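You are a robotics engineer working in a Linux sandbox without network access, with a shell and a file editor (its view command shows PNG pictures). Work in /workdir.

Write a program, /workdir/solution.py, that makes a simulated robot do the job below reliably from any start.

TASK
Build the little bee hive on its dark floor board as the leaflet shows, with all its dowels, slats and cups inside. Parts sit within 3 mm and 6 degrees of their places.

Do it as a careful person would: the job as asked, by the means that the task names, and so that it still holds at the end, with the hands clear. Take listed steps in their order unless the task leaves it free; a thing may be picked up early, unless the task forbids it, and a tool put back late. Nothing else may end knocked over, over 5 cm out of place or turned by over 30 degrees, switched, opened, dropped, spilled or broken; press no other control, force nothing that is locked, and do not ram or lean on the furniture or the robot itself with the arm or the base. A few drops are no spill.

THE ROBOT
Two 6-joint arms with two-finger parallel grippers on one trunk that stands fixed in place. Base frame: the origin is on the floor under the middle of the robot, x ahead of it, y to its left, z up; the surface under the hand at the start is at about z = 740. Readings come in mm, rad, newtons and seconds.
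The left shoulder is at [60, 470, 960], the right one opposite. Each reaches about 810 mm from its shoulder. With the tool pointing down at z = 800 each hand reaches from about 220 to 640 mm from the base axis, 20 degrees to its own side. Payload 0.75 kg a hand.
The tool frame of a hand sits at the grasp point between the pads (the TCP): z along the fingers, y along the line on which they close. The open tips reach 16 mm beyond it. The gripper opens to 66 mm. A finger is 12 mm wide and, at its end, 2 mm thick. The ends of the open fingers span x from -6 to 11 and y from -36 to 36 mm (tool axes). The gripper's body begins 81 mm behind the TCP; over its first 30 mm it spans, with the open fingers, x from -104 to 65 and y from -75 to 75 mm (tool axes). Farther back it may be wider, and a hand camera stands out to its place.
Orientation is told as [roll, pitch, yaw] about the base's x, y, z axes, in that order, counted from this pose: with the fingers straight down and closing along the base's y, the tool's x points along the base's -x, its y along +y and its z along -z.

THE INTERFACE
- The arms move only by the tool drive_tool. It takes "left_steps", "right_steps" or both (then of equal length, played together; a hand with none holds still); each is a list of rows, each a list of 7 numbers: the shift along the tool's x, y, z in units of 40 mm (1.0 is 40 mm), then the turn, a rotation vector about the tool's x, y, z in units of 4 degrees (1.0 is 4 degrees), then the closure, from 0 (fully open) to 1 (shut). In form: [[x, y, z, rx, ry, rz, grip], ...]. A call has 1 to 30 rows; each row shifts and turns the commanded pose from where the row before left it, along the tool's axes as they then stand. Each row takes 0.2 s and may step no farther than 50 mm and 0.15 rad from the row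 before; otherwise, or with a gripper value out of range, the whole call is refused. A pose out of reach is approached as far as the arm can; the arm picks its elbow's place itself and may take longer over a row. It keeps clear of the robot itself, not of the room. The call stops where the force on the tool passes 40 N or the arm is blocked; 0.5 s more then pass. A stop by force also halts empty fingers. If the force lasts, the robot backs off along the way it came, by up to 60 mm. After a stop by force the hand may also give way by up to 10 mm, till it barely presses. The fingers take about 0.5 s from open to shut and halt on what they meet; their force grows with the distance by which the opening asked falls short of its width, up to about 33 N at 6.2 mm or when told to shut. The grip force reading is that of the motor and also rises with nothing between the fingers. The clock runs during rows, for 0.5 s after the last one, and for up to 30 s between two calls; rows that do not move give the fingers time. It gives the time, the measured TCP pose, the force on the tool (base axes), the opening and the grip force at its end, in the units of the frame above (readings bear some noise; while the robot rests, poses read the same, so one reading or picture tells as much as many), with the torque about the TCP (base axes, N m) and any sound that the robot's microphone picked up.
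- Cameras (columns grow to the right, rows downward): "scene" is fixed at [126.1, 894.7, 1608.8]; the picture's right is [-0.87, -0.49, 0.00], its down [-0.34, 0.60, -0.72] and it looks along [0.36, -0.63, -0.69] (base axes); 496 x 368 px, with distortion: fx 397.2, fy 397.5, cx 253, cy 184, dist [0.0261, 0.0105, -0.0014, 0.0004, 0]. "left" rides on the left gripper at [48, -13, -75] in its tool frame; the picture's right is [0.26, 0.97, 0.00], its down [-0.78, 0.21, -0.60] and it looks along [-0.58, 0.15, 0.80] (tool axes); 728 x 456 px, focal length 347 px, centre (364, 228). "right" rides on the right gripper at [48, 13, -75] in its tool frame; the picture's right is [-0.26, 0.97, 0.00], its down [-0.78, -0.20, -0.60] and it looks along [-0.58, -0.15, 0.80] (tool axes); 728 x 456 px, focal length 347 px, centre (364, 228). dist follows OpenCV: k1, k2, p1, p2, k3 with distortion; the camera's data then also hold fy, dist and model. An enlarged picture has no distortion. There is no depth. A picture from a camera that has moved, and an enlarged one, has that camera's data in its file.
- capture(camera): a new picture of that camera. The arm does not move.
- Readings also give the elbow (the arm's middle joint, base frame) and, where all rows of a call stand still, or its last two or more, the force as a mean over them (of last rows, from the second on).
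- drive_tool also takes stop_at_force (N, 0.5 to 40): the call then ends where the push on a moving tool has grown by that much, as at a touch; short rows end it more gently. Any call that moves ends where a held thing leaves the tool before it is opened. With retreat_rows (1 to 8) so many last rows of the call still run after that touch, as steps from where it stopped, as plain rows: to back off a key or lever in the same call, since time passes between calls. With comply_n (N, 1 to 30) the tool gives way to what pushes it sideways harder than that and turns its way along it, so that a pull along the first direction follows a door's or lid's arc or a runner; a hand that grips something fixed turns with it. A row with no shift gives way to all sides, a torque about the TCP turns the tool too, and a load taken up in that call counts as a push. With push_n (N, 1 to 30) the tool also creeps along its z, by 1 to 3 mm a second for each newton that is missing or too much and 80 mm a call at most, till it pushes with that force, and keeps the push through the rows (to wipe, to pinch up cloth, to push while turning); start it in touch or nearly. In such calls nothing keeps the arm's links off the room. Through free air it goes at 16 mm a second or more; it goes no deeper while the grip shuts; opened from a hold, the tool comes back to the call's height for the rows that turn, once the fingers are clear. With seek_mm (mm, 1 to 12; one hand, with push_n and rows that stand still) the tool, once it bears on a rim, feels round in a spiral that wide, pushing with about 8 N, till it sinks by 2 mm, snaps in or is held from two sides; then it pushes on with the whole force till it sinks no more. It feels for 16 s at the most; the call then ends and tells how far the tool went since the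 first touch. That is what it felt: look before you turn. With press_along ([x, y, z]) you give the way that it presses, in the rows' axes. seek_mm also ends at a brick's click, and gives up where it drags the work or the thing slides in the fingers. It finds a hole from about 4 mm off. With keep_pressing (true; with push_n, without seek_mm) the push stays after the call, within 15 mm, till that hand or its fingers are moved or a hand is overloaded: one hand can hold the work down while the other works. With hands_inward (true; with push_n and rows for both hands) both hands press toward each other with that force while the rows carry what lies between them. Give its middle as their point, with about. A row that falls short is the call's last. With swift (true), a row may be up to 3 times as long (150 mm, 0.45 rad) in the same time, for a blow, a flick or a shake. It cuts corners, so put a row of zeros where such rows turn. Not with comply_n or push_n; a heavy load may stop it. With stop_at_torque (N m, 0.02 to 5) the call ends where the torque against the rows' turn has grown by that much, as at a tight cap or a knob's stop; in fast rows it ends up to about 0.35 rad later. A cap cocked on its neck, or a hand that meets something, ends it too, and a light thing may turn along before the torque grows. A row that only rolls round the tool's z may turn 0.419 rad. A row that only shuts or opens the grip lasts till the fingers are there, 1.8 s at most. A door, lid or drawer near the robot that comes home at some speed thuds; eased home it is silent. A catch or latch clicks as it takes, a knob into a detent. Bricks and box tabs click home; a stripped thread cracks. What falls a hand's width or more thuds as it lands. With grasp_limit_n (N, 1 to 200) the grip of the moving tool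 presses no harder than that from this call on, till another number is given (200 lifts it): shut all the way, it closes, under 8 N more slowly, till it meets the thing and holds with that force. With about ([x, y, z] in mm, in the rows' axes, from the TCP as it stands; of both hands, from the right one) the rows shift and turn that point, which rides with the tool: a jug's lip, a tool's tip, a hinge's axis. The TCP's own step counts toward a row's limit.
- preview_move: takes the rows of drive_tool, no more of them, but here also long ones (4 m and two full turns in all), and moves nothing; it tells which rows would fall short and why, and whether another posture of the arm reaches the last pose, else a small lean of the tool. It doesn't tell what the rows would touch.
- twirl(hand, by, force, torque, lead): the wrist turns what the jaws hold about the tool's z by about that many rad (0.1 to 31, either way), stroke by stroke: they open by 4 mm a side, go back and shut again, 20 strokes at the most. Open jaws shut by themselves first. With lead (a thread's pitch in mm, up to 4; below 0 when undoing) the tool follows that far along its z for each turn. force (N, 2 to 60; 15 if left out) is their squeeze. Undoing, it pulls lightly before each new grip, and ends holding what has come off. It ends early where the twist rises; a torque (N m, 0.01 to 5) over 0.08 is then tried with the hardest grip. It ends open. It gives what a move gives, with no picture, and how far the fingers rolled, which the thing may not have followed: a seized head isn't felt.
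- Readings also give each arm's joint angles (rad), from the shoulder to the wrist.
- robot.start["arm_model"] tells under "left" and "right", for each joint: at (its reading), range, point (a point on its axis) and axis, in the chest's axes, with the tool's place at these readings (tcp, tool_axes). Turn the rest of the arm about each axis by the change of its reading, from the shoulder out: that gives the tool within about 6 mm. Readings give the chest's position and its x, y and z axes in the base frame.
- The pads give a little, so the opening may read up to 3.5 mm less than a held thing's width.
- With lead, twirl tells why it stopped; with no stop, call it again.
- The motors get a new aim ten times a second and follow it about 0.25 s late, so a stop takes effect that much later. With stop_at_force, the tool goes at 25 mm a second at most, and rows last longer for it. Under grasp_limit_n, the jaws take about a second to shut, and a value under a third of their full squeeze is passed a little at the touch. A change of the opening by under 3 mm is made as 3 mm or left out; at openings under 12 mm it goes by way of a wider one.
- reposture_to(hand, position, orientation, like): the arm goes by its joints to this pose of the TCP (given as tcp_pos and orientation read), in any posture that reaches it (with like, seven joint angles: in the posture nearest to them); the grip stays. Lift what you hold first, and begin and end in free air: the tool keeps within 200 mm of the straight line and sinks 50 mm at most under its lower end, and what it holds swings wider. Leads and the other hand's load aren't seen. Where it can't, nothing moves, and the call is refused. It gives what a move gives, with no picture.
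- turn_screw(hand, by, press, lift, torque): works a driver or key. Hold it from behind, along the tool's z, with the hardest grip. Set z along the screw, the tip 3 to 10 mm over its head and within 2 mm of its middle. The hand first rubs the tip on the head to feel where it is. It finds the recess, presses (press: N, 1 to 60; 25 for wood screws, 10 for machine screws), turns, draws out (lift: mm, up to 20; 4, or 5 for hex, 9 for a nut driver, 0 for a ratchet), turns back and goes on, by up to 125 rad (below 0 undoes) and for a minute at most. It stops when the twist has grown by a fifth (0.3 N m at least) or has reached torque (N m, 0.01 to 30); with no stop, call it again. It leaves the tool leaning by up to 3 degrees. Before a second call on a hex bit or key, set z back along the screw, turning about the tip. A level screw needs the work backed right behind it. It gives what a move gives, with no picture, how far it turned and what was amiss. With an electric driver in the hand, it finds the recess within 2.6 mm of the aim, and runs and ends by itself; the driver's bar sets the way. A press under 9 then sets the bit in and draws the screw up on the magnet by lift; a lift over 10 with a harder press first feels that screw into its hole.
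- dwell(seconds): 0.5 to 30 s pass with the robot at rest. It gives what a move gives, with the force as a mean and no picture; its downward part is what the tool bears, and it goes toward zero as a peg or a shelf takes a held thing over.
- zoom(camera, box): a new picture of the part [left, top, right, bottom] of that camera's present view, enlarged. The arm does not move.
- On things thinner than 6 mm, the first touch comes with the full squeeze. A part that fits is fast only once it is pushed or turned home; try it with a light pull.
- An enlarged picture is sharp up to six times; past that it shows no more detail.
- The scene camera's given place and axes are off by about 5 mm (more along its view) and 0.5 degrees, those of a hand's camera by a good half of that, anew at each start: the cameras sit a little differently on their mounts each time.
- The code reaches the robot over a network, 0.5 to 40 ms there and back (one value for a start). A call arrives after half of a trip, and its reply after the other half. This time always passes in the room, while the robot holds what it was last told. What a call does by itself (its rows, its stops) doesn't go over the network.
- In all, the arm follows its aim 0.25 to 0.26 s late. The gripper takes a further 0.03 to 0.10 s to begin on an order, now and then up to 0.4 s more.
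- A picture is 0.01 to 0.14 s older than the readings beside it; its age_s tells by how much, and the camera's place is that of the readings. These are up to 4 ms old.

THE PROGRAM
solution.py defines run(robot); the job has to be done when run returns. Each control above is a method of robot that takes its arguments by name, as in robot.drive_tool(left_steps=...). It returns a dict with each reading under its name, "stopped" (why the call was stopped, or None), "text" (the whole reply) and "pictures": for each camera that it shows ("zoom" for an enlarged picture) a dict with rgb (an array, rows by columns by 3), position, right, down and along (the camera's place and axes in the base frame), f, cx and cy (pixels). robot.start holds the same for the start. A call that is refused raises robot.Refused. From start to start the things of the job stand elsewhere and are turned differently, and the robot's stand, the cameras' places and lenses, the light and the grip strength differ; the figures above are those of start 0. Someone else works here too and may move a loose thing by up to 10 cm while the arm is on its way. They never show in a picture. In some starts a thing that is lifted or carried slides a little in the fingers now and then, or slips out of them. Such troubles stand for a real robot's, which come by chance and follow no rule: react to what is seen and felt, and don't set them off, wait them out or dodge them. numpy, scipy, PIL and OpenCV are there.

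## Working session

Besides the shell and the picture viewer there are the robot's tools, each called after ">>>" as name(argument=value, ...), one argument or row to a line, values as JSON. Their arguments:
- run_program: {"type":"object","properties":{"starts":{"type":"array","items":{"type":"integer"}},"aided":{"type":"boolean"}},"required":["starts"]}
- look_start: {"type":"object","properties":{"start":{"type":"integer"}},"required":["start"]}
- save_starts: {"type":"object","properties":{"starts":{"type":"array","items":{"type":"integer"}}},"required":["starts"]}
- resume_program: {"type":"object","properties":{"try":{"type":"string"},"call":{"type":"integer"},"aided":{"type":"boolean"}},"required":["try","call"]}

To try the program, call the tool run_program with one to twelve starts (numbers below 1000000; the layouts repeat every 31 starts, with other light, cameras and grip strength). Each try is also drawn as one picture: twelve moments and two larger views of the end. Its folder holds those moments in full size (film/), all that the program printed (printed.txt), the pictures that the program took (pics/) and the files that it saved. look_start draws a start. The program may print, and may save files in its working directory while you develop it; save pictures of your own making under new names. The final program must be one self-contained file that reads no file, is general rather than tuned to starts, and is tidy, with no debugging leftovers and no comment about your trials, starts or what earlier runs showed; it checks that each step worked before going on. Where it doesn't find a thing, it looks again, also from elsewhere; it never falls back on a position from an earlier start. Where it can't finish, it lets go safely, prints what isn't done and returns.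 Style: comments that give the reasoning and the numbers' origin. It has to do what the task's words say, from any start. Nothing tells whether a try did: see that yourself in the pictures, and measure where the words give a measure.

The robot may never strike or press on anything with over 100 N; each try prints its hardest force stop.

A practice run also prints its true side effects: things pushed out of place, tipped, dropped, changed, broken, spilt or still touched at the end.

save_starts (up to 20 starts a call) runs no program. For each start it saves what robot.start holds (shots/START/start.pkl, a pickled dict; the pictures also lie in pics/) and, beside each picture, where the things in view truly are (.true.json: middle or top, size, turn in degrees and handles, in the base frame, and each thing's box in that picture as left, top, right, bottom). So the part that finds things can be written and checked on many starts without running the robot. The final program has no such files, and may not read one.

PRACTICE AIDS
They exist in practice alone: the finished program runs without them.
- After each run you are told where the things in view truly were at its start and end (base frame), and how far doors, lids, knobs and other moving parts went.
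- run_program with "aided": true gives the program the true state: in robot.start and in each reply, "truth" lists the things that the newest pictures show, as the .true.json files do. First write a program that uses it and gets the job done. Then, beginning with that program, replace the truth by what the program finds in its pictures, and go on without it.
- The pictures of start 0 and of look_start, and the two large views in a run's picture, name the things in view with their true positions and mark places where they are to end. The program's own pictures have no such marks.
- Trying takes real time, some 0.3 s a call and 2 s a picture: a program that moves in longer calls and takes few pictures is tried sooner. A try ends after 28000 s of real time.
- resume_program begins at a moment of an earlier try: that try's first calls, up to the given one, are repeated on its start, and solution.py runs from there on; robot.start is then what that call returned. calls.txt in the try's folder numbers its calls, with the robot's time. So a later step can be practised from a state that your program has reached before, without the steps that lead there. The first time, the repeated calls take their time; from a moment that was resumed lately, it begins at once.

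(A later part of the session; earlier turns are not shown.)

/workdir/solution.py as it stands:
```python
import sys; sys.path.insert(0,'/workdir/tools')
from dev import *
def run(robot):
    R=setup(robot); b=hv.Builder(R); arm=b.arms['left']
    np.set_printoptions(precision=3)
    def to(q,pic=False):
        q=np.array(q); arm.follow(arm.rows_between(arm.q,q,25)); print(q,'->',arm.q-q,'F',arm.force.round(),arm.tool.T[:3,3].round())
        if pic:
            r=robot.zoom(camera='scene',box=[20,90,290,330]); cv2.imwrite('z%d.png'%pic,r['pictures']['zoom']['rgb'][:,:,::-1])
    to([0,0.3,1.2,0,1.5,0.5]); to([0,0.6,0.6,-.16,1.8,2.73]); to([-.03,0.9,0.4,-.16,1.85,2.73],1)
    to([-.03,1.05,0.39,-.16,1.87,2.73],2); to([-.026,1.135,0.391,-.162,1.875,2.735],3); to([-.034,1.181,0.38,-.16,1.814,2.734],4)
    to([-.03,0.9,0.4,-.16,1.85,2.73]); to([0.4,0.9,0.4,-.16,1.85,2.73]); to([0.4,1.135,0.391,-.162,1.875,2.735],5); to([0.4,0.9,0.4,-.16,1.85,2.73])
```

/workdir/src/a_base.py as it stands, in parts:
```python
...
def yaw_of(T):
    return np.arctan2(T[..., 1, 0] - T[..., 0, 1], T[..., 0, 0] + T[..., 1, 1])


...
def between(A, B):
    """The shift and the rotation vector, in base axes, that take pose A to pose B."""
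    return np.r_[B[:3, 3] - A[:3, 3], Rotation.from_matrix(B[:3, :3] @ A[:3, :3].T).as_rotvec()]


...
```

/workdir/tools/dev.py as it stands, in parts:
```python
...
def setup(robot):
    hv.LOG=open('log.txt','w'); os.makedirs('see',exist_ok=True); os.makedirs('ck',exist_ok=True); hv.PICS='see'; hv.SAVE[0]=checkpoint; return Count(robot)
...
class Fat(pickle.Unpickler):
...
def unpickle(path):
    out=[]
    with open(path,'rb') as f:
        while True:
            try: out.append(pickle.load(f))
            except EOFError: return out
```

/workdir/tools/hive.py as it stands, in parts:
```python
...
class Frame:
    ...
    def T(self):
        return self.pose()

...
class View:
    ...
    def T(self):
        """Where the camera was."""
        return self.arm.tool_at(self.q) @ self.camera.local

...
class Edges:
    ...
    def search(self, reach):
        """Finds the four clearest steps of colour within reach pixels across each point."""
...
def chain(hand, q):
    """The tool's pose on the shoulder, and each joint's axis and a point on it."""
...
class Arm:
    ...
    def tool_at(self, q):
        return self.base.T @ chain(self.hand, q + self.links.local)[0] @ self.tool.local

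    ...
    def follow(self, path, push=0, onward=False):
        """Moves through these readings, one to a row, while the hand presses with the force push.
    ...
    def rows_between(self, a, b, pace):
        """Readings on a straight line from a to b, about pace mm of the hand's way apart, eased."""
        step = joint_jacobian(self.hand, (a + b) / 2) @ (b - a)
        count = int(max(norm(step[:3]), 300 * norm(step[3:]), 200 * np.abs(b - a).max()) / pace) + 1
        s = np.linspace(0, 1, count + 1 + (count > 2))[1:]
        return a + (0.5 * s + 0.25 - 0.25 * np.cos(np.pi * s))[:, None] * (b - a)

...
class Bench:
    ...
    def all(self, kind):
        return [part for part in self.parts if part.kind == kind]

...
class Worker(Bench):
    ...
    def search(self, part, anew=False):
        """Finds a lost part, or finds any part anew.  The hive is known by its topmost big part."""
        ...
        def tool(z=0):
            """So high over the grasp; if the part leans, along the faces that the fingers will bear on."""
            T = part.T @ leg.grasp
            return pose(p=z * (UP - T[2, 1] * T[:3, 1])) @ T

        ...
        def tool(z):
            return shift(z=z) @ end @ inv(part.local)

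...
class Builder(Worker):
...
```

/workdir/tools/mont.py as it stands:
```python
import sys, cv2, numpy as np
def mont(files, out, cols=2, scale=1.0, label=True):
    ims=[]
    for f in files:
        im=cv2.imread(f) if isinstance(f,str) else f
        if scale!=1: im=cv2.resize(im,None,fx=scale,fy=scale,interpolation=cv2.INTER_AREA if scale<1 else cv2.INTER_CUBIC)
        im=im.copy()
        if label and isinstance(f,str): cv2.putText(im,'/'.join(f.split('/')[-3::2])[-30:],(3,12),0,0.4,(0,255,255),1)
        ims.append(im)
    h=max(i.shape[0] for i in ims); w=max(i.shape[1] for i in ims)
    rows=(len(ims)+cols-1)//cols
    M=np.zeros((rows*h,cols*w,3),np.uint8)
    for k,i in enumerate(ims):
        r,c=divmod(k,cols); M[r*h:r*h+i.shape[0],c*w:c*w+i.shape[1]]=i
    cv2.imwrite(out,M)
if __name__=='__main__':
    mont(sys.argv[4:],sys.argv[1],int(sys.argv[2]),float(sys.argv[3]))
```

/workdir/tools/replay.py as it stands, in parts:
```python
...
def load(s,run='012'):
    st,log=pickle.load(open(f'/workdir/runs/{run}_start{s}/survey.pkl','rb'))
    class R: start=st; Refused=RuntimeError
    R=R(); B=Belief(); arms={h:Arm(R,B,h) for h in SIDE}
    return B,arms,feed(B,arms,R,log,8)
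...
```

>>> run_program(
  starts=[65],
  aided=true,
)

```text
start 65: the program ran to its end; ended at 24 s after 15 calls; force stops 0; side effects: none; picture: runs/034_start65/film.png
truly, at the start (base frame, mm): nest box middle [611.0, 231.0, 770.0], turned -5.0 degrees; brood box middle [569.0, 453.0, 765.0], turned 158.0 degrees; honey box middle [582.0, -189.0, 762.0], turned -94.0 degrees; hive lid middle [626.0, -421.0, 759.0], turned -67.0 degrees; hive dowel middle [327.0, 342.0, 755.0], turned -167.0 degrees; hive dowel middle [357.0, 340.0, 755.0], turned 132.0 degrees; hive dowel middle [413.0, 98.0, 755.0], turned 21.0 degrees; hive dowel middle [425.0, 424.0, 755.0], turned 41.0 degrees; hive dowel middle [336.0, 261.0, 755.0], turned 129.0 degrees; hive dowel middle [311.0, -75.0, 755.0], turned 179.0 degrees; entrance plate middle [410.0, 353.0, 765.0], turned 0.0 degrees; bamboo slat middle [408.0, -149.0, 756.0], turned -105.0 degrees; bamboo slat middle [397.0, -188.0, 756.0], turned -105.0 degrees; bamboo slat middle [386.0, -228.0, 756.0], turned -105.0 degrees; feeder cup middle [461.0, -415.0, 753.0], turned 97.0 degrees; feeder cup middle [465.0, -319.0, 753.0], turned 55.0 degrees
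truly, at the end (base frame, mm): nest box middle [611.0, 231.0, 770.0], turned -5.0 degrees; brood box middle [569.0, 453.0, 765.0], turned 158.0 degrees; honey box middle [582.0, -189.0, 762.0], turned -94.0 degrees; hive lid middle [626.0, -421.0, 759.0], turned -67.0 degrees; hive dowel middle [327.0, 342.0, 755.0], turned -167.0 degrees; hive dowel middle [357.0, 340.0, 755.0], turned 132.0 degrees; hive dowel middle [413.0, 98.0, 755.0], turned 21.0 degrees; hive dowel middle [425.0, 424.0, 755.0], turned 41.0 degrees; hive dowel middle [336.0, 261.0, 755.0], turned 129.0 degrees; hive dowel middle [311.0, -75.0, 755.0], turned 179.0 degrees; entrance plate middle [410.0, 353.0, 765.0], turned 0.0 degrees; bamboo slat middle [408.0, -149.0, 756.0], turned -105.0 degrees; bamboo slat middle [397.0, -188.0, 756.0], turned -105.0 degrees; bamboo slat middle [386.0, -228.0, 756.0], turned -105.0 degrees; feeder cup middle [461.0, -415.0, 753.0], turned 97.0 degrees; feeder cup middle [465.0, -319.0, 753.0], turned 55.0 degrees
[0.000 0.300 1.200 0.000 1.500 0.500] -> [-0.002  0.010 -0.006 -0.003 -0.002 -0.000] F [ 7.000 -0.000  2.000] [ 535.000  472.000 1050.000]
[ 0.000  0.600  0.600 -0.160  1.800  2.730] -> [ 0.003 -0.001  0.011 -0.004 -0.011 -0.001] F [-0.000  1.000  1.000] [ 587.000  500.000 1085.000]
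[-0.030  0.900  0.400 -0.160  1.850  2.730] -> [-0.002 -0.004  0.014 -0.001 -0.006  0.003] F [-7.000 -1.000 -2.000] [617.000 519.000 981.000]
[-0.030  1.050  0.390 -0.160  1.870  2.730] -> [ 0.002  0.021 -0.026 -0.004  0.011 -0.002] F [3.000 0.000 1.000] [613.000 516.000 898.000]
[-0.026  1.135  0.391 -0.162  1.875  2.735] -> [ 0.003 -0.028 -0.024 -0.003  0.016 -0.004] F [-10.000  -0.000   4.000] [608.000 514.000 877.000]
[-0.034  1.181  0.380 -0.160  1.814  2.734] -> [ 0.000 -0.088 -0.015 -0.003  0.012 -0.001] F [-32.000  -1.000   7.000] [622.000 520.000 884.000]
[-0.030  0.900  0.400 -0.160  1.850  2.730] -> [-0.000  0.016 -0.028 -0.005  0.017 -0.008] F [ 8.000  0.000 -0.000] [618.000 518.000 982.000]
[ 0.400  0.900  0.400 -0.160  1.850  2.730] -> [ 0.001  0.091 -0.138 -0.006  0.098 -0.016] F [-5.000  3.000 -4.000] [584.000 281.000 971.000]
[ 0.400  1.135  0.391 -0.162  1.875  2.735] -> [ 0.003 -0.009 -0.024 -0.004  0.017 -0.006] F [-6.000  3.000  2.000] [576.000 284.000 868.000]
[ 0.400  0.900  0.400 -0.160  1.850  2.730] -> [ 0.000  0.015 -0.010 -0.001  0.010  0.001] F [ 7.000 -3.000  0.000] [586.000 281.000 977.000]
```

```bash
cd /workdir && python3 -c "
import sys; sys.path.insert(0,'tools')
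from mont import *
mont(['runs/034_start65/z%d.png'%k for k in (1,2,3,4)],'/workdir/view/a.png',2,1.2,False)"
```

```text
(no output)
```

View /workdir/view/a.png

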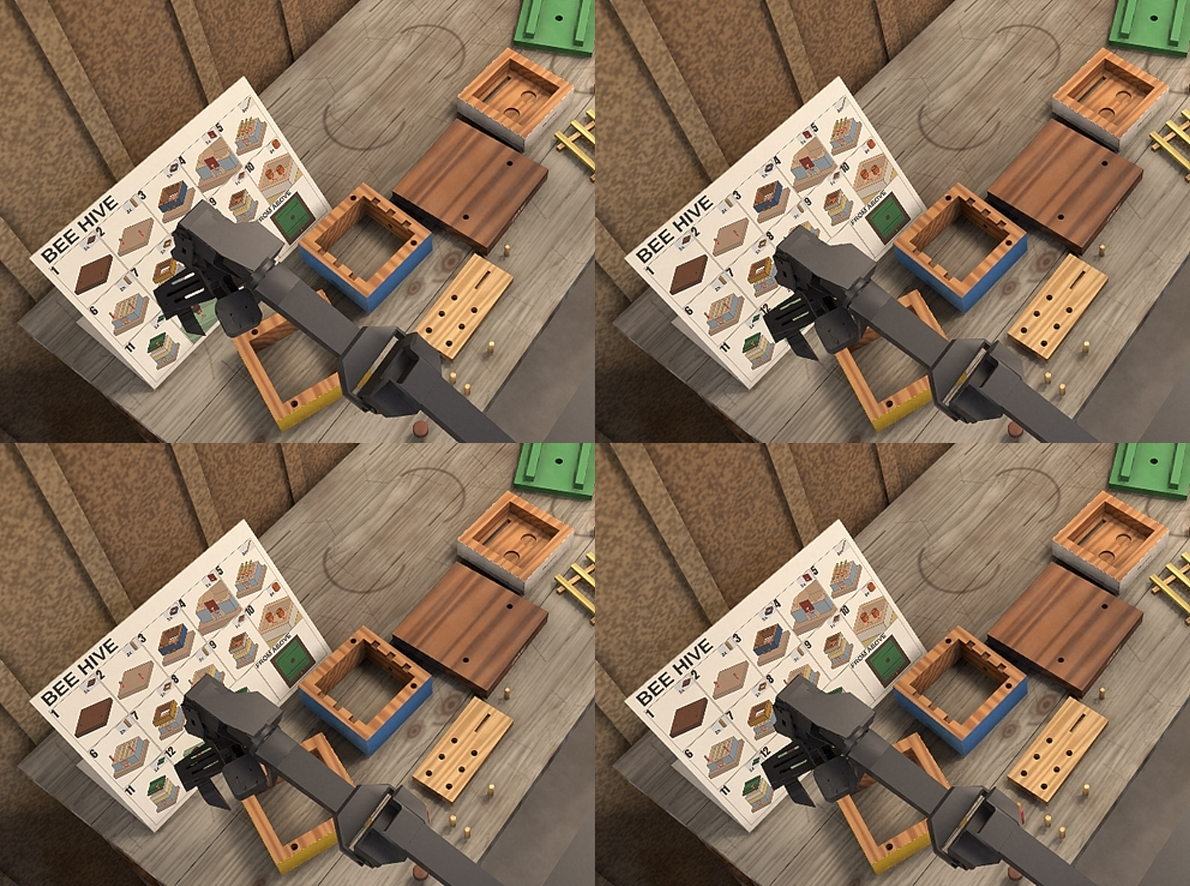

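```bash
cd /workdir && cat > tools/x_dev.py <<'E'
import sys; sys.path.insert(0,'/workdir/tools')
from dev import *
def run(robot):
    R=setup(robot); b=hv.Builder(R)
    np.set_printoptions(precision=3)
    def to(q,show=True):
        q=np.array(q); arm.follow(arm.rows_between(arm.q,q,25))
        if show: print(arm.hand,q,'->',arm.q-q,'F',arm.force.round(),arm.tool.T[:3,3].round())
    arm=b.arms['right']
    for w,roll in ((-.5,2.73),(-.5,0)):
        to([w,0.3,1.2,0,1.5,0.5],0); to([w,0.6,0.6,-.16,1.8,roll],0); to([w,0.9,0.4,-.16,1.85,roll],0)
        to([w,1.135,0.391,-.162,1.875,roll]); to([w,1.181,0.38,-.16,1.814,roll]); to([w,0.9,0.5,-.16,1.85,roll],0)
    to([-.5,0.3,1.2,0,1.5,0],0)
    arm=b.arms['left']
    for w,roll in ((.55,2.73),(-.034,2.73)):
        to([w,0.3,1.2,0,1.5,0.5],0); to([w,0.6,0.6,-.16,1.8,roll],0); to([w,0.9,0.4,-.16,1.85,roll],0)
        to([w,1.135,0.391,-.162,1.875,roll]); to([w,1.16,0.385,-.16,1.845,roll]); to([w,1.181,0.38,-.16,1.814,roll])
        if w<0:
            r=robot.capture(camera='left'); cv2.imwrite('l.png',r['pictures']['left']['rgb'][:,:,::-1])
            print(robot.dwell(seconds=2)['text'])
        to([w,0.9,0.5,-.16,1.85,roll],0)
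E
cp tools/x_dev.py solution.py; python3 - <<'E'
import sys; sys.path.insert(0,'/workdir/tools')
from dev import *
w,c,e=Fat(open('/workdir/runs/033_start65/ck/v0361.pkl','rb')).load()
print(w.all('leaflet')[0].T, np.degrees(yaw_of(w.all('leaflet')[0].T)))
a=w.arms['left']; print(np.degrees(a.links.local), a.base.T[:3,3]); print(a.tool_at(np.array([-0.034,1.086,0.349,-0.164,1.833,2.738]))@a.camera.local)
E
```

```text
Traceback (most recent call last):
  File "<stdin>", line 3, in <module>
FileNotFoundError: [Errno 2] No such file or directory: '/workdir/runs/033_start65/ck/v0361.pkl'
```

>>> run_program(
  starts=[65],
  aided=true,
)

```text
start 65: the program ran to its end; ended at 72 s after 29 calls; force stops 0; side effects: none; picture: runs/035_start65/film.png
truly, at the start (base frame, mm): nest box middle [611.0, 231.0, 770.0], turned -5.0 degrees; brood box middle [569.0, 453.0, 765.0], turned 158.0 degrees; honey box middle [582.0, -189.0, 762.0], turned -94.0 degrees; hive lid middle [626.0, -421.0, 759.0], turned -67.0 degrees; hive dowel middle [327.0, 342.0, 755.0], turned -167.0 degrees; hive dowel middle [357.0, 340.0, 755.0], turned 132.0 degrees; hive dowel middle [413.0, 98.0, 755.0], turned 21.0 degrees; hive dowel middle [425.0, 424.0, 755.0], turned 41.0 degrees; hive dowel middle [336.0, 261.0, 755.0], turned 129.0 degrees; hive dowel middle [311.0, -75.0, 755.0], turned 179.0 degrees; entrance plate middle [410.0, 353.0, 765.0], turned 0.0 degrees; bamboo slat middle [408.0, -149.0, 756.0], turned -105.0 degrees; bamboo slat middle [397.0, -188.0, 756.0], turned -105.0 degrees; bamboo slat middle [386.0, -228.0, 756.0], turned -105.0 degrees; feeder cup middle [461.0, -415.0, 753.0], turned 97.0 degrees; feeder cup middle [465.0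, -319.0, 753.0], turned 55.0 degrees
truly, at the end (base frame, mm): nest box middle [611.0, 231.0, 770.0], turned -5.0 degrees; brood box middle [569.0, 453.0, 765.0], turned 158.0 degrees; honey box middle [582.0, -189.0, 762.0], turned -94.0 degrees; hive lid middle [626.0, -421.0, 759.0], turned -67.0 degrees; hive dowel middle [327.0, 342.0, 755.0], turned -167.0 degrees; hive dowel middle [357.0, 340.0, 755.0], turned 132.0 degrees; hive dowel middle [413.0, 98.0, 755.0], turned 21.0 degrees; hive dowel middle [425.0, 424.0, 755.0], turned 41.0 degrees; hive dowel middle [336.0, 261.0, 755.0], turned 129.0 degrees; hive dowel middle [311.0, -75.0, 755.0], turned 179.0 degrees; bamboo slat middle [408.0, -149.0, 756.0], turned -105.0 degrees; bamboo slat middle [397.0, -188.0, 756.0], turned -105.0 degrees; bamboo slat middle [386.0, -228.0, 756.0], turned -105.0 degrees; feeder cup middle [461.0, -415.0, 753.0], turned 97.0 degrees; feeder cup middle [465.0, -319.0, 753.0], turned 55.0 degrees; vent bung middle [348.0, 436.0, 754.0], turned 59.0 degrees
right [-0.500  1.135  0.391 -0.162  1.875  2.730] -> [-0.001  0.020 -0.040 -0.004  0.013 -0.005] F [ 2.000 -1.000  1.000] [ 525.000 -761.000  856.000]
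right [-0.500  1.181  0.380 -0.160  1.814  2.730] -> [-0.001  0.040 -0.075 -0.005  0.044 -0.006] F [-3.000  0.000  1.000] [ 531.000 -764.000  829.000]
right [-0.500  1.135  0.391 -0.162  1.875  0.000] -> [-0.001  0.005 -0.020  0.002  0.002 -0.002] F [-0.000  0.000  1.000] [ 526.000 -760.000  858.000]
right [-0.500  1.181  0.380 -0.160  1.814  0.000] -> [-0.002  0.037 -0.066 -0.001  0.034 -0.004] F [1.000 1.000 1.000] [ 531.000 -764.000  828.000]
left [ 0.550  1.135  0.391 -0.162  1.875  2.730] -> [ 0.001 -0.016  0.047  0.001 -0.022  0.004] F [ 1.000 -2.000  1.000] [539.000 212.000 851.000]
left [ 0.550  1.160  0.385 -0.160  1.845  2.730] -> [ 0.001 -0.018  0.002 -0.001  0.002  0.002] F [-6.000  4.000  2.000] [545.000 208.000 851.000]
left [ 0.550  1.181  0.380 -0.160  1.814  2.730] -> [ 0.002 -0.044  0.009 -0.001 -0.007 -0.000] F [-11.000   7.000   3.000] [552.000 204.000 852.000]
left [-0.034  1.135  0.391 -0.162  1.875  2.730] -> [-0.001 -0.024  0.051  0.000 -0.027  0.006] F [-6.000 -1.000  1.000] [603.000 520.000 854.000]
left [-0.034  1.160  0.385 -0.160  1.845  2.730] -> [-0.001 -0.014  0.071 -0.002 -0.038  0.000] F [ 7.000 -1.000 -2.000] [604.000 520.000 830.000]
left [-0.034  1.181  0.380 -0.160  1.814  2.730] -> [-0.001 -0.046  0.077 -0.001 -0.038  0.003] F [-10.000  -0.000   1.000] [611.000 521.000 834.000]
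clock: 70.1
left_tcp_pos: [611.9, 520.4, 836.2]
left_orientation: [-0.063, -0.267, 2.791]
left_wrist_force: [-10.8, 0.3, 1.7]
left_mean force: [-10.96, -0.27, 1.25]
left_torque: [-0.01, -0.06, 0.0]
left_finger_gap: 66.1
left_finger_force: 0.1
left_joint angles: [-0.035, 1.134, 0.0, 0.45, -0.161, 1.778, 2.731]
left_elbow: [357.2, 480.2, 1033.0]
right_tcp_pos: [473.4, -696.5, 1053.6]
right_orientation: [0.0, -0.142, -0.498]
right_wrist_force: [2.5, -0.3, 0.9]
right_mean force: [1.64, -0.54, 0.07]
right_torque: [0.02, 0.01, -0.02]
right_finger_gap: 66.1
right_finger_force: 0.1
right_joint angles: [-0.501, 0.293, 0.0, 1.206, 0.0, 1.501, -0.003]
right_elbow: [186.1, -539.0, 1230.1]
chest position: [0.1, -0.1, 960.0]
chest axes: [[1.0, 0.0, 0.0], [0.0, 1.0, 0.0], [0.0, 0.0, 1.0]]
```

```bash
cd /workdir && python3 - <<'E'
import sys,glob; sys.path.insert(0,'tools')
from dev import *
np.set_printoptions(precision=2)
rows=[]
for p in sorted(glob.glob('runs/0[23]*/moves.pkl')):
    if p.split('/')[1][:3] in('034','035'): continue
    for m in unpickle(p):
        if np.all(np.asarray(m['push'])==0):
            w=m['path'][-1]; e=between(chain(m['hand'],w)[0],chain(m['hand'],m['q'])[0])
            rows.append((p.split('/')[1],m['call'],m['hand'],w,e,m['force'],m['load']))
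W=np.array([r[3] for r in rows]); E=np.array([r[4] for r in rows]); H=np.array([r[2]=='left' for r in rows])
lb=[.8,.9,1,1.05,1.1,1.13,1.16,1.19,1.3]; eb=[.2,.4,.45,.5,.55,.6,.7,.9,2]
for h in (1,0):
  print('lift\\elbow',eb)
  for l0,l1 in zip(lb,lb[1:]):
    print('%4.2f'%l0,end=' ')
    for e0,e1 in zip(eb,eb[1:]):
        m=(W[:,1]>=l0)&(W[:,1]<l1)&(W[:,2]>=e0)&(W[:,2]<e1)&(H==h)
        print('%4d/%4.1f/%3.0f'%(m.sum(),np.median(E[m,2]) if m.any() else 0,E[m,2].max() if m.any() else 0),end=' ')
    print()
for r in rows:
    if abs(r[4][2])>9: print(r[0],r[1],r[2],r[3],r[4][:3].round(),r[5].round(),r[6])
E
```

```text
lift\elbow [0.2, 0.4, 0.45, 0.5, 0.55, 0.6, 0.7, 0.9, 2]
0.80    0/ 0.0/  0    0/ 0.0/  0    0/ 0.0/  0    2/-3.2/  1   15/-0.4/  1   91/ 0.4/ 11  512/ 0.2/  8 1135/-0.0/  6 
0.90    0/ 0.0/  0    2/-2.6/ -2   12/ 0.2/  3   11/ 0.4/  3    4/ 0.4/  3   36/ 0.4/ 13  193/ 0.1/  5  177/-0.0/  5 
1.00    6/ 0.2/  3    3/-1.9/  2    1/-2.3/ -2    3/-0.6/  1    7/ 0.6/  7   30/ 0.2/  2   70/ 0.1/  3   19/ 0.1/  3 
1.05    7/-4.1/ -1    1/-3.5/ -4    6/ 0.1/  6    4/ 0.8/ 16    9/ 1.3/  6   35/ 0.1/  3   45/-0.3/  4    5/ 0.6/  1 
1.10    0/ 0.0/  0    0/ 0.0/  0    2/ 0.3/  0    4/-7.8/ -1   13/-1.5/  2   33/-0.5/  5   26/ 0.4/  2    3/ 2.1/  2 
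1.13    4/11.5/ 17    0/ 0.0/  0    1/-2.6/ -3    0/ 0.0/  0    2/ 0.8/  1   19/-0.1/  6   15/ 0.3/  4    0/ 0.0/  0 
1.16    2/33.4/ 62    3/25.4/ 26    0/ 0.0/  0    0/ 0.0/  0    1/ 1.9/  2    6/ 0.1/  1    6/ 1.4/  3    0/ 0.0/  0 
1.19    0/ 0.0/  0    0/ 0.0/  0    0/ 0.0/  0    0/ 0.0/  0    0/ 0.0/  0    0/ 0.0/  0    0/ 0.0/  0    0/ 0.0/  0 
lift\elbow [0.2, 0.4, 0.45, 0.5, 0.55, 0.6, 0.7, 0.9, 2]
0.80    0/ 0.0/  0    0/ 0.0/  0    1/-1.1/ -1    7/ 0.7/  2   16/-0.2/  3  135/-0.3/  6  262/-0.1/  6  715/ 0.0/  5 
0.90    1/-1.1/ -1    2/-0.8/  0   20/ 0.1/  2   36/-0.3/ 20   38/ 0.3/  9   65/ 0.0/  4  165/-0.0/  4  141/-0.0/  4 
1.00    1/ 0.7/  1   12/-0.8/  3   14/ 1.9/  8    6/-0.9/  1    8/ 0.5/  2    9/ 0.2/  4   36/-0.0/  4   12/-0.3/  2 
1.05    0/ 0.0/  0    0/ 0.0/  0    0/ 0.0/  0    1/ 1.3/  1    9/-0.5/  1   19/-0.0/  6   35/ 0.0/  6    3/ 0.7/  2 
1.10    0/ 0.0/  0    0/ 0.0/  0    1/ 0.7/  1    8/ 0.4/  3    9/ 0.4/  4    6/ 0.9/  2   24/ 0.3/  2    0/ 0.0/  0 
1.13    0/ 0.0/  0    0/ 0.0/  0    1/ 6.1/  6    4/ 1.9/  6    6/ 0.6/  3    0/ 0.0/  0    4/ 0.3/  1    0/ 0.0/  0 
1.16    0/ 0.0/  0    0/ 0.0/  0    0/ 0.0/  0    0/ 0.0/  0    0/ 0.0/  0    0/ 0.0/  0    6/ 2.9/  5    0/ 0.0/  0 
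1.19    0/ 0.0/  0    0/ 0.0/  0    0/ 0.0/  0    0/ 0.0/  0    0/ 0.0/  0    0/ 0.0/  0    0/ 0.0/  0    0/ 0.0/  0 
020_start13 575 left [ 0.54  0.61  1.12  0.80  1.09 -1.34] [ 1.00  1.00 11.00] [ 2.00 -1.00  1.00] 0
020_start2 50 right [ 0.56  0.50  0.81  0.00  1.74 -0.00] [-0.00 -0.00  9.00] [-2.00 -2.00 -3.00] 0
020_start2 551 right [ 0.93  0.99  0.57  0.42  0.97 -0.79] [0.00 1.00 9.00] [-5.00 -7.00 -1.00] 0
020_start3 356 left [-0.03  1.14  0.39 -0.16  1.88  2.73] [ 4.00  2.00 17.00] [-10.00  -1.00   2.00] 0
020_start3 358 left [-0.03  1.11  0.53 -0.16  1.76  2.74] [ -4.00   0.00 -13.00] [ 9.00  0.00 -1.00] 0
020_start3 370 left [ 0.76  0.84  0.79  0.25  1.23 -0.82] [ -0.00   1.00 -17.00] [ 5.00 -4.00 -2.00] 0.25
020_start5 62 right [-0.38  0.50  0.81 -0.00  1.74  0.00] [  1.00  -1.00 -11.00] [ 4.00 -2.00  1.00] 0
020_start5 606 right [ 0.82  0.79  0.83  0.57  0.98 -1.05] [ 1.00  2.00 12.00] [ 0.00  0.00 -1.00] 0
020_start7 545 left [ 0.47  0.62  1.07  0.53  1.13 -1.14] [-1.00 -4.00 11.00] [ 3.00 -2.00  0.00] 0
029_start35 447 left [ 0.94  0.97  0.64 -0.18  0.78  0.23] [-2.00 -1.00 13.00] [ 2.00 -3.00  1.00] 0.0
029_start35 592 right [ 0.98  0.70  1.38 -1.60  0.57  1.92] [-3.00  4.00 10.00] [-3.00  0.00 10.00] 0
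029_start35 593 right [ 0.98  0.70  1.38 -1.60  0.57  1.92] [-1.00  4.00 10.00] [-4.00 -1.00 10.00] 0
029_start35 594 right [ 0.98  0.70  1.38 -1.60  0.57  1.92] [-1.00  3.00 10.00] [-7.00 -3.00 14.00] 0
029_start35 595 right [ 0.98  0.70  1.38 -1.60  0.57  1.92] [-1.00  2.00 10.00] [-4.00 -2.00 13.00] 0
029_start35 603 right [ 0.96  0.69  1.27 -1.21  0.59  1.50] [ -1.00  -1.00 -14.00] [ 1.00  1.00 -2.00] 0
029_start35 604 right [ 1.20  0.80  1.63 -1.68  0.72  2.29] [ -0.00  -4.00 -11.00] [-1.00  0.00  1.00] 0
029_start35 668 right [ 0.99  0.73  1.29 -1.39  0.65  1.56] [-2.00  4.00 10.00] [-2.00 -1.00  9.00] 0
029_start35 670 right [ 0.99  0.73  1.30 -1.41  0.65  1.57] [-2.00  3.00 10.00] [-2.00 -2.00  8.00] 0
029_start35 671 right [ 0.99  0.73  1.30 -1.41  0.65  1.57] [-1.00  3.00 10.00] [-4.00 -2.00 12.00] 0
029_start35 672 right [ 0.99  0.73  1.30 -1.41  0.65  1.57] [-1.00  3.00 10.00] [-4.00 -2.00 14.00] 0
029_start35 673 right [ 0.99  0.73  1.30 -1.41  0.65  1.57] [ 0.00  2.00 10.00] [-4.00 -4.00 14.00] 0
029_start35 681 right [ 0.95  0.68  1.28 -1.22  0.58  1.47] [ -1.00  -0.00 -14.00] [ 2.00  1.00 -0.00] 0
029_start35 682 right [ 0.95  0.68  1.27 -1.17  0.59  1.42] [ -1.00  -2.00 -13.00] [ 1.00 -0.00 -2.00] 0
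029_start35 683 right [ 0.95  0.68  1.27 -1.13  0.60  1.37] [-2.00 -2.00 -9.00] [ 2.00  2.00 -3.00] 0
029_start35 684 right [ 1.19  0.77  1.69 -1.65  0.71  2.22] [ -2.00  -7.00 -10.00] [0.00 0.00 2.00] 0
029_start45 495 right [ 0.38  1.01  0.89 -0.07  0.65  0.18] [ -5.00  -1.00 -10.00] [ 2.00  1.00 -6.00] 0.3
029_start65 401 left [-0.03  1.11  0.54 -0.16  1.75  2.74] [ -1.00   1.00 -13.00] [ 6.00 -0.00 -2.00] 0
029_start65 411 left [ 0.76  0.84  0.79  0.24  1.23 -0.81] [  1.00  -1.00 -15.00] [ 4.00 -3.00 -3.00] 0.25
029_start65 592 left [ 0.98  0.73  1.31 -1.44  0.55  1.85] [-4.00 -4.00  9.00] [-6.00  4.00  8.00] 0
029_start65 594 left [ 0.98  0.72  1.32 -1.46  0.54  1.88] [-3.00 -5.00 11.00] [-2.00  2.00  8.00] 0
029_start65 595 left [ 0.98  0.72  1.32 -1.46  0.54  1.88] [-1.00 -4.00 11.00] [-3.00  1.00 10.00] 0
029_start65 596 left [ 0.98  0.72  1.32 -1.46  0.54  1.88] [-1.00 -4.00 11.00] [-3.00  1.00 10.00] 0
029_start65 597 left [ 0.98  0.72  1.32 -1.46  0.54  1.88] [ 1.00 -3.00 10.00] [-4.00  0.00 12.00] 0
029_start65 611 left [ 1.00  0.77  1.19 -1.26  0.68  1.52] [-1.00 -5.00  9.00] [-4.00  3.00 14.00] 0
029_start65 619 left [ 0.95  0.71  1.19 -0.96  0.58  1.41] [  2.00   4.00 -12.00] [ 1.00 -2.00 -3.00] 0
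029_start65 633 left [ 0.99  0.72  1.32 -1.44  0.57  1.85] [-3.00 -2.00  9.00] [-6.00  5.00 10.00] 0
029_start65 646 left [ 0.98  0.72  1.20 -1.10  0.61  1.47] [ -1.00   1.00 -13.00] [ 1.00  1.00 -3.00] 0
029_start65 679 left [ 0.90  0.89  0.69 -0.39  1.02  0.76] [ 1.00 -2.00 11.00] [-3.00  3.00 -1.00] 0
029_start65 683 left [ 0.98  0.71  1.32 -1.41  0.52  1.81] [-3.00 -4.00 10.00] [-4.00  1.00  8.00] 0
029_start65 684 left [ 0.98  0.71  1.32 -1.41  0.52  1.80] [-2.00 -2.00 10.00] [-4.00  2.00  9.00] 0
029_start65 685 left [ 0.98  0.71  1.32 -1.41  0.52  1.80] [-2.00 -2.00 10.00] [-5.00  2.00 12.00] 0
029_start65 686 left [ 0.98  0.71  1.32 -1.41  0.52  1.80] [-1.00 -2.00 10.00] [-8.00  5.00 15.00] 0
029_start65 695 left [ 1.00  0.75  1.22 -1.25  0.65  1.50] [5.00 1.00 9.00] [-4.00  5.00 14.00] 0
029_start65 697 left [ 1.00  0.76  1.22 -1.25  0.65  1.50] [3.00 1.00 9.00] [-4.00  4.00 16.00] 0
029_start65 698 left [ 1.00  0.76  1.22 -1.25  0.65  1.50] [ 2.00 -0.00 10.00] [-7.00  8.00 16.00] 0
029_start65 699 left [ 1.00  0.76  1.22 -1.25  0.65  1.50] [ 2.00 -1.00  9.00] [-5.00  4.00 18.00] 0
029_start65 700 left [ 1.00  0.76  1.22 -1.25  0.65  1.50] [ 2.00 -1.00  9.00] [-8.00  8.00 19.00] 0
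029_start65 708 left [ 0.95  0.70  1.21 -0.92  0.55  1.36] [  1.00  -0.00 -14.00] [ 2.00 -4.00  2.00] 0
029_start65 723 left [ 0.98  0.71  1.34 -1.45  0.51  1.85] [ 0.00  1.00 10.00] [-3.00  3.00 19.00] 0
029_start65 732 left [ 0.97  0.69  1.24 -1.11  0.56  1.48] [ -2.00   3.00 -14.00] [ 2.00 -1.00 -1.00] 0
029_start65 733 left [ 1.23  0.80  1.61 -1.57  0.68  2.28] [ -9.00   6.00 -13.00] [ 0.00 -0.00  1.00] 0
029_start65 739 left [ 1.23  0.85  1.59 -1.57  0.67  2.30] [ -2.00   4.00 -12.00] [ 1.00 -3.00 -3.00] 0
029_start65 740 left [ 1.23  0.79  1.61 -1.50  0.66  2.22] [ -3.00   4.00 -11.00] [ 1.00 -2.00 -3.00] 0
029_start65 768 left [ 0.98  0.72  1.32 -1.40  0.55  1.82] [-3.00 -5.00 10.00] [-7.00  5.00 12.00] 0
029_start65 770 left [ 0.98  0.72  1.32 -1.42  0.55  1.84] [-4.00 -6.00 11.00] [-2.00 -1.00 11.00] 0
029_start65 771 left [ 0.98  0.72  1.32 -1.42  0.55  1.83] [-4.00 -4.00 11.00] [-6.00  3.00 11.00] 0
029_start65 772 left [ 0.98  0.72  1.32 -1.42  0.55  1.83] [-2.00 -4.00 11.00] [-9.00  5.00 17.00] 0
029_start65 773 left [ 0.98  0.72  1.32 -1.42  0.55  1.83] [-2.00 -3.00 11.00] [-7.00  4.00 16.00] 0
029_start65 785 left [ 1.01  0.76  1.21 -1.25  0.68  1.53] [ 4.00 -0.00  9.00] [-6.00  4.00 20.00] 0
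029_start65 787 left [ 1.01  0.76  1.21 -1.25  0.68  1.53] [ 3.00 -1.00  9.00] [-8.00  9.00 25.00] 0
029_start65 795 left [ 0.96  0.69  1.21 -0.95  0.57  1.41] [  2.00   1.00 -13.00] [ 5.00 -7.00  6.00] 0
029_start65 810 left [ 0.98  0.70  1.35 -1.46  0.54  1.89] [-0.00  1.00 10.00] [-7.00  7.00 23.00] 0
029_start65 819 left [ 0.98  0.71  1.22 -1.10  0.60  1.48] [ -2.00   1.00 -14.00] [ 4.00 -3.00  2.00] 0
029_start65 820 left [ 1.22  0.80  1.61 -1.57  0.68  2.28] [-12.00   4.00 -18.00] [ 0.00 -1.00  1.00] 0
029_start65 826 left [ 1.24  0.85  1.59 -1.59  0.68  2.33] [ -2.00   4.00 -11.00] [ 1.00 -3.00 -3.00] 0
029_start65 827 left [ 1.24  0.80  1.62 -1.52  0.67  2.25] [ -2.00   3.00 -12.00] [ 0.00 -4.00 -3.00] 0
029_start65 853 left [ 0.81  0.87  0.70 -0.02  1.02  0.07] [ 2.00 -1.00 11.00] [-2.00  1.00 -1.00] 0
029_start65 1012 left [0.77 0.85 0.71 0.12 1.04 0.03] [  1.00   4.00 -13.00] [ 1.00 -2.00 -1.00] 0
029_start78 53 right [ 0.56  0.50  0.81  0.00  1.74 -0.00] [ 3.00 -2.00 10.00] [-4.00 -3.00 -2.00] 0
029_start78 772 left [ 0.48  0.63  1.07  0.50  1.17 -1.18] [ 1.00  1.00 10.00] [ 3.00 -2.00  1.00] 0
033_start34 365 left [-0.03  1.08  0.50 -0.16  1.82  2.74] [ 3.00 -0.00 16.00] [-1.00  1.00  0.00] 0
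033_start46 523 right [ 0.95  0.93  0.51 -0.51  1.37  1.02] [ 0.00  1.00 20.00] [ 1.00 -0.00  1.00] 0
033_start65 360 left [-0.03  1.14  0.39 -0.16  1.88  2.74] [ 4.00 -1.00 15.00] [-15.00  -0.00   3.00] 0
033_start65 362 left [-0.03  1.18  0.38 -0.16  1.81  2.73] [11.00  1.00 62.00] [-32.00  -1.00   7.00] 0
033_start65 363 left [-0.03  1.18  0.42 -0.16  1.78  2.74] [ 5.00  0.00 25.00] [-12.00   0.00   4.00] 0
033_start65 364 left [-0.03  1.18  0.42 -0.16  1.78  2.74] [ 6.00  1.00 26.00] [-26.00  -2.00   8.00] 0
033_start65 365 left [-0.03  1.18  0.42 -0.16  1.77  2.74] [ 4.00  2.00 21.00] [-33.00  -2.00   8.00] 0
033_start65 369 left [-0.05  0.96  0.69 -0.09  1.57 -0.40] [ -8.00  -4.00 -47.00] [ 9.00  1.00 -2.00] 0
033_start65 371 left [-0.05  0.89  0.95 -0.09  1.40 -0.39] [ -7.00  -5.00 -43.00] [ 8.00  1.00 -2.00] 0
033_start65 372 left [-0.06  0.90  0.96 -0.09  1.37 -0.39] [ -5.00  -0.00 -10.00] [-0.00  0.00  1.00] 0
033_start78 651 right [ 0.71  0.96  0.53  0.77  1.07 -1.10] [ -0.00  -1.00 -11.00] [ 4.00  4.00 -0.00] 0.26
```

```bash
cd /workdir && for r in 033_start35 033_start65 033_start34 033_start41; do ls runs/$r/ck | wc -l; ls runs/$r/ck | tr '\n' ' ' | cut -c1-900; echo; done; du -sh runs; df -h /workdir | tail -1; nproc
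```

```text
0

3
v0097.pkl v0124.pkl v0148.pkl 

2
v0097.pkl v0125.pkl 

5
v0100.pkl v0125.pkl v0176.pkl v0204.pkl v0251.pkl 

9.1G	runs
/dev/vda        252G   11G   71G  14% /
2ls: cannot access 'runs/033_start35/ck': No such file or directory
ls: cannot access 'runs/033_start35/ck': No such file or directory
```

```bash
cd /workdir && python3 - <<'E'
import glob,re,collections
import numpy as np
tot=collections.Counter()
for f in sorted(glob.glob('runs/0[123]*/log.txt')):
    out=[];kind=None;t=0;n=0;prev=''
    for l in open(f):
        w=l.split()
        if len(w)<2: continue
        if w[1]=='LEG': kind=w[2]
        m=re.search(r'CHECKPOINT picked t=(\d+)',l)
        if m: t=int(m.group(1)); n+=1; tot[kind]+=1
        if 'TROUBLE' in l and 'left the tool' in l: out.append('OUT %s #%d t=%d c%s %s'%(kind,n,t,w[0],re.search(r'row \d+',l).group(0) if 'row' in l else ''))
        if w[1]=='see': tag=w[2]
        if w[1]=='slid' and tag in('pick','run','set_down'):
            v=np.array(l.split('[')[1].split(']')[0].split(),float)
            if np.linalg.norm(v[:3])>3 or abs(v[4])>5: out.append('%s#%d(%s %.0f,%.0f,%.0f°)'%(kind,n,tag[0],v[0],v[2],v[4]))
    if out: print(f.split('/')[1],' '.join(out)[:330])
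print(tot)
E
```

```text
020_start2 OUT honey #17 t=750 c519 row 4
027_start37 OUT lid #18 t=889 c583 row 6
027_start49 OUT brood #10 t=545 c373 row 11
029_start41 nest#4(r 2,7,-1°) OUT slat #9 t=469 c304 row 14 honey#18(s 5,5,-2°) OUT honey #19 t=936 c593 row 7
029_start75 brood#11(r 1,5,-0°)
029_start78 nest#3(s -0,-0,8°)
030_start65 None#0(p -4,-1,-1°)
033_start34 slat#7(r -0,2,5°) brood#11(r -3,9,-0°)
033_start35 dowel#10(p -3,-3,0°)
033_start41 honey#17(p 11,18,0°) OUT honey #18 t=973 c641 row 4 OUT cup #23 t=1160 c756 row 23
Counter({'dowel': 296, 'slat': 258, 'cup': 143, 'honey': 68, 'nest': 57, 'brood': 55, 'lid': 54, 'plate': 52, 'bung': 40})
```

```bash
cd /workdir && cp -r src old/src033 && cat tools/ed.py && grep -n "belief.put\|\.put(" src/*.py && grep -n "HANDLING" src/*.py && python3 - <<'E'
import glob,re
# would adding the share to the marks change any choice among look-alikes?
n=ch=0
for f in sorted(glob.glob('/workdir/runs/0[23]*/log.txt')):
    grp=[]
    def flush():
        global n,ch
        g=[x for x in grp if x[1]>0.5]
        if len(g)>1:
            n+=1
            a=max(range(len(g)),key=lambda k:g[k][2]); b=max(range(len(g)),key=lambda k:g[k][2]+100*g[k][1])
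            if a!=b: ch+=1; print(f.split('/')[-2],g)
    for l in open(f):
        w=l.split()
        if len(w)>2 and w[1]=='confirm': grp.append((w[2],float(w[-2]),float(w[-1])))
        else: flush(); grp=[]
print(n,ch)
E
```

```text
def sub(f,a,b):
    s=open('/workdir/src/'+f.replace('.py','')+'.py').read(); assert s.count(a)==1,(f,a,s.count(a)); open('/workdir/src/'+f.replace('.py','')+'.py','w').write(s.replace(a,b))
def span(f,a,b,new):
    """replaces from a up to (not including) b; b=None: to the end"""
    s=open('/workdir/src/'+f.replace('.py','')+'.py').read(); assert s.count(a)==1,(f,a,s.count(a)); i=s.index(a); j=len(s) if b is None else s.index(b,i)
    open('/workdir/src/'+f.replace('.py','')+'.py','w').write(s[:i]+new+s[j:])
src/i_skills.py:178:            self.belief.put(part, None, T, spread([2, 2, 0.3 * raised], [0.2 * raised, 0.2 * raised, 1]))
src/i_skills.py:250:        self.belief.put(part, arm.tool, twist(off * [1, 0, 1, 0, 1, 0]) @ inv(leg.grasp), spread(0, 0))
src/i_skills.py:286:        self.belief.put(part, None, on_table(part.T), spread([1.5, 1.5, 0.2], [0.1, 0.1, 1]))
src/j_job.py:163:            self.belief.put(part, self.parent, self.local, spread(0, 0))
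src/j_job.py:239:            self.belief.put(arm.held, None, self.relief([arm.held]).settle(arm.held.T, arm.held.shape), spread(0, 0))
src/h_plan.py:65:HANDLING = {kind: Handling(kind, *how) for kind, how in dict(
src/h_plan.py:119:    how, corners = HANDLING[part.kind], np.vstack(part.shape.pieces)
src/h_plan.py:137:    arms, how, relief = list(bench.arms.values()), HANDLING[part.kind], bench.relief([part])
src/i_skills.py:203:        arm, how = leg.arm, HANDLING[part.kind]
src/i_skills.py:252:        arm.held, arm.load = part, HANDLING[part.kind].kg
src/i_skills.py:265:        self.release(arm, HANDLING[arm.held.kind].opening)
src/j_job.py:213:            later = Stances(list(self.arms.values()), HANDLING[kind], part.T[None], later).cost.min()
src/j_job.py:221:        part, how, relief = arm.held, HANDLING[arm.held.kind], self.relief([arm.held])
src/j_job.py:238:        if arm.held and arm.gap < HANDLING[arm.held.kind].width - 4:        # it has slipped out
027_start32 [('slat', 0.75, 13.0), ('slat', 0.76, 13.0), ('slat', 0.74, 12.0), ('slat', 0.76, 10.0), ('slat', 0.74, 12.0)]
027_start40 [('slat', 0.81, 11.0), ('slat', 0.81, 11.0), ('slat', 0.82, 11.0), ('slat', 0.82, 11.0), ('slat', 0.82, 10.0)]
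027_start40 [('slat', 0.88, -1.0), ('slat', 0.84, -3.0), ('slat', 0.89, 2.0), ('slat', 0.84, -4.0), ('slat', 0.9, 2.0)]
027_start49 [('slat', 0.72, 7.0), ('slat', 0.7, 8.0), ('slat', 0.72, 8.0), ('slat', 0.71, 7.0), ('slat', 0.57, -13.0)]
027_start49 [('rest', 0.79, 19.0), ('rest', 0.79, 19.0), ('rest', 0.81, 18.0), ('rest', 0.8, 19.0), ('rest', 0.79, 18.0)]
029_start35 [('slat', 0.85, 12.0), ('slat', 0.68, -16.0), ('slat', 0.85, 12.0), ('slat', 0.68, -11.0), ('slat', 0.86, 12.0)]
029_start41 [('slat', 0.82, 9.0), ('slat', 0.78, 9.0), ('slat', 0.81, 9.0), ('slat', 0.75, 8.0), ('slat', 0.85, 9.0)]
029_start41 [('slat', 0.82, 11.0), ('slat', 0.7, -13.0), ('slat', 0.8, 11.0), ('slat', 0.69, -10.0), ('slat', 0.83, 11.0)]
029_start42 [('rest', 0.88, 29.0), ('rest', 0.73, -3.0), ('rest', 0.88, 29.0), ('rest', 0.89, 29.0), ('rest', 0.88, 26.0)]
029_start45 [('slat', 0.78, 15.0), ('slat', 0.79, 15.0), ('slat', 0.78, 15.0), ('slat', 0.78, 11.0), ('slat', 0.78, 14.0)]
029_start45 [('slat', 0.81, 13.0), ('slat', 0.81, 14.0), ('slat', 0.82, 14.0), ('slat', 0.81, 14.0), ('slat', 0.82, 13.0)]
029_start62 [('slat', 0.82, 13.0), ('slat', 0.83, 13.0), ('slat', 0.81, 11.0), ('slat', 0.85, 12.0), ('slat', 0.83, 14.0)]
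029_start62 [('slat', 0.77, 12.0), ('slat', 0.81, 12.0), ('slat', 0.76, 12.0), ('slat', 0.8, 12.0), ('slat', 0.75, 12.0)]
029_start69 [('rest', 0.85, 27.0), ('rest', 0.84, 26.0), ('rest', 0.84, 28.0), ('rest', 0.87, 23.0), ('rest', 0.81, 26.0)]
029_start75 [('slat', 0.79, 15.0), ('slat', 0.81, 12.0), ('slat', 0.81, 15.0), ('slat', 0.84, 11.0), ('slat', 0.81, 15.0)]
029_start78 [('slat', 0.74, 10.0), ('slat', 0.74, 10.0), ('slat', 0.75, 9.0), ('slat', 0.76, 10.0), ('slat', 0.76, 9.0)]
029_start78 [('nest', 0.73, -22.0), ('nest', 0.63, -19.0), ('nest', 0.78, -30.0), ('nest', 0.58, -46.0)]
029_start79 [('rest', 0.81, 19.0), ('rest', 0.81, 20.0), ('rest', 0.8, 20.0), ('rest', 0.81, 21.0), ('rest', 0.85, 20.0)]
033_start33 [('slat', 0.85, 14.0), ('slat', 0.84, 14.0), ('slat', 0.84, 14.0), ('slat', 0.81, 15.0), ('slat', 0.86, 15.0)]
033_start35 [('slat', 0.85, 14.0), ('slat', 0.85, 15.0), ('slat', 0.83, 13.0), ('slat', 0.87, 14.0), ('slat', 0.83, 14.0)]
033_start35 [('rest', 0.82, 24.0), ('rest', 0.82, 23.0), ('rest', 0.82, 25.0), ('rest', 0.68, 6.0), ('rest', 0.83, 25.0)]
033_start36 [('slat', 0.87, 17.0), ('slat', 0.87, 16.0), ('slat', 0.86, 15.0), ('slat', 0.87, 17.0), ('slat', 0.89, 16.0)]
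033_start36 [('slat', 0.88, 10.0), ('slat', 0.86, 13.0), ('slat', 0.89, 11.0), ('slat', 0.86, 12.0), ('slat', 0.69, -9.0)]
033_start38 [('rest', 0.85, 25.0), ('rest', 0.79, 18.0), ('rest', 0.85, 26.0), ('rest', 0.83, 28.0), ('rest', 0.85, 25.0)]
033_start43 [('slat', 0.84, 12.0), ('slat', 0.8, 12.0), ('slat', 0.84, 12.0), ('slat', 0.8, 13.0), ('slat', 0.84, 13.0)]
033_start44 [('slat', 0.74, 14.0), ('slat', 0.75, 13.0), ('slat', 0.75, 13.0), ('slat', 0.8, 9.0), ('slat', 0.75, 13.0)]
033_start44 [('slat', 0.8, 14.0), ('slat', 0.8, 14.0), ('slat', 0.81, 14.0), ('slat', 0.6, -13.0), ('slat', 0.8, 15.0)]
033_start46 [('slat', 0.91, 14.0), ('slat', 0.92, 14.0), ('slat', 0.92, 13.0), ('slat', 0.91, 14.0), ('slat', 0.92, 12.0)]
033_start46 [('slat', 0.89, 14.0), ('slat', 0.9, 14.0), ('slat', 0.89, 14.0), ('slat', 0.9, 14.0), ('slat', 0.74, -11.0)]
033_start65 [('rest', 0.84, 18.0), ('rest', 0.84, 20.0), ('rest', 0.85, 19.0), ('rest', 0.87, 20.0), ('rest', 0.84, 17.0)]
364 30
```

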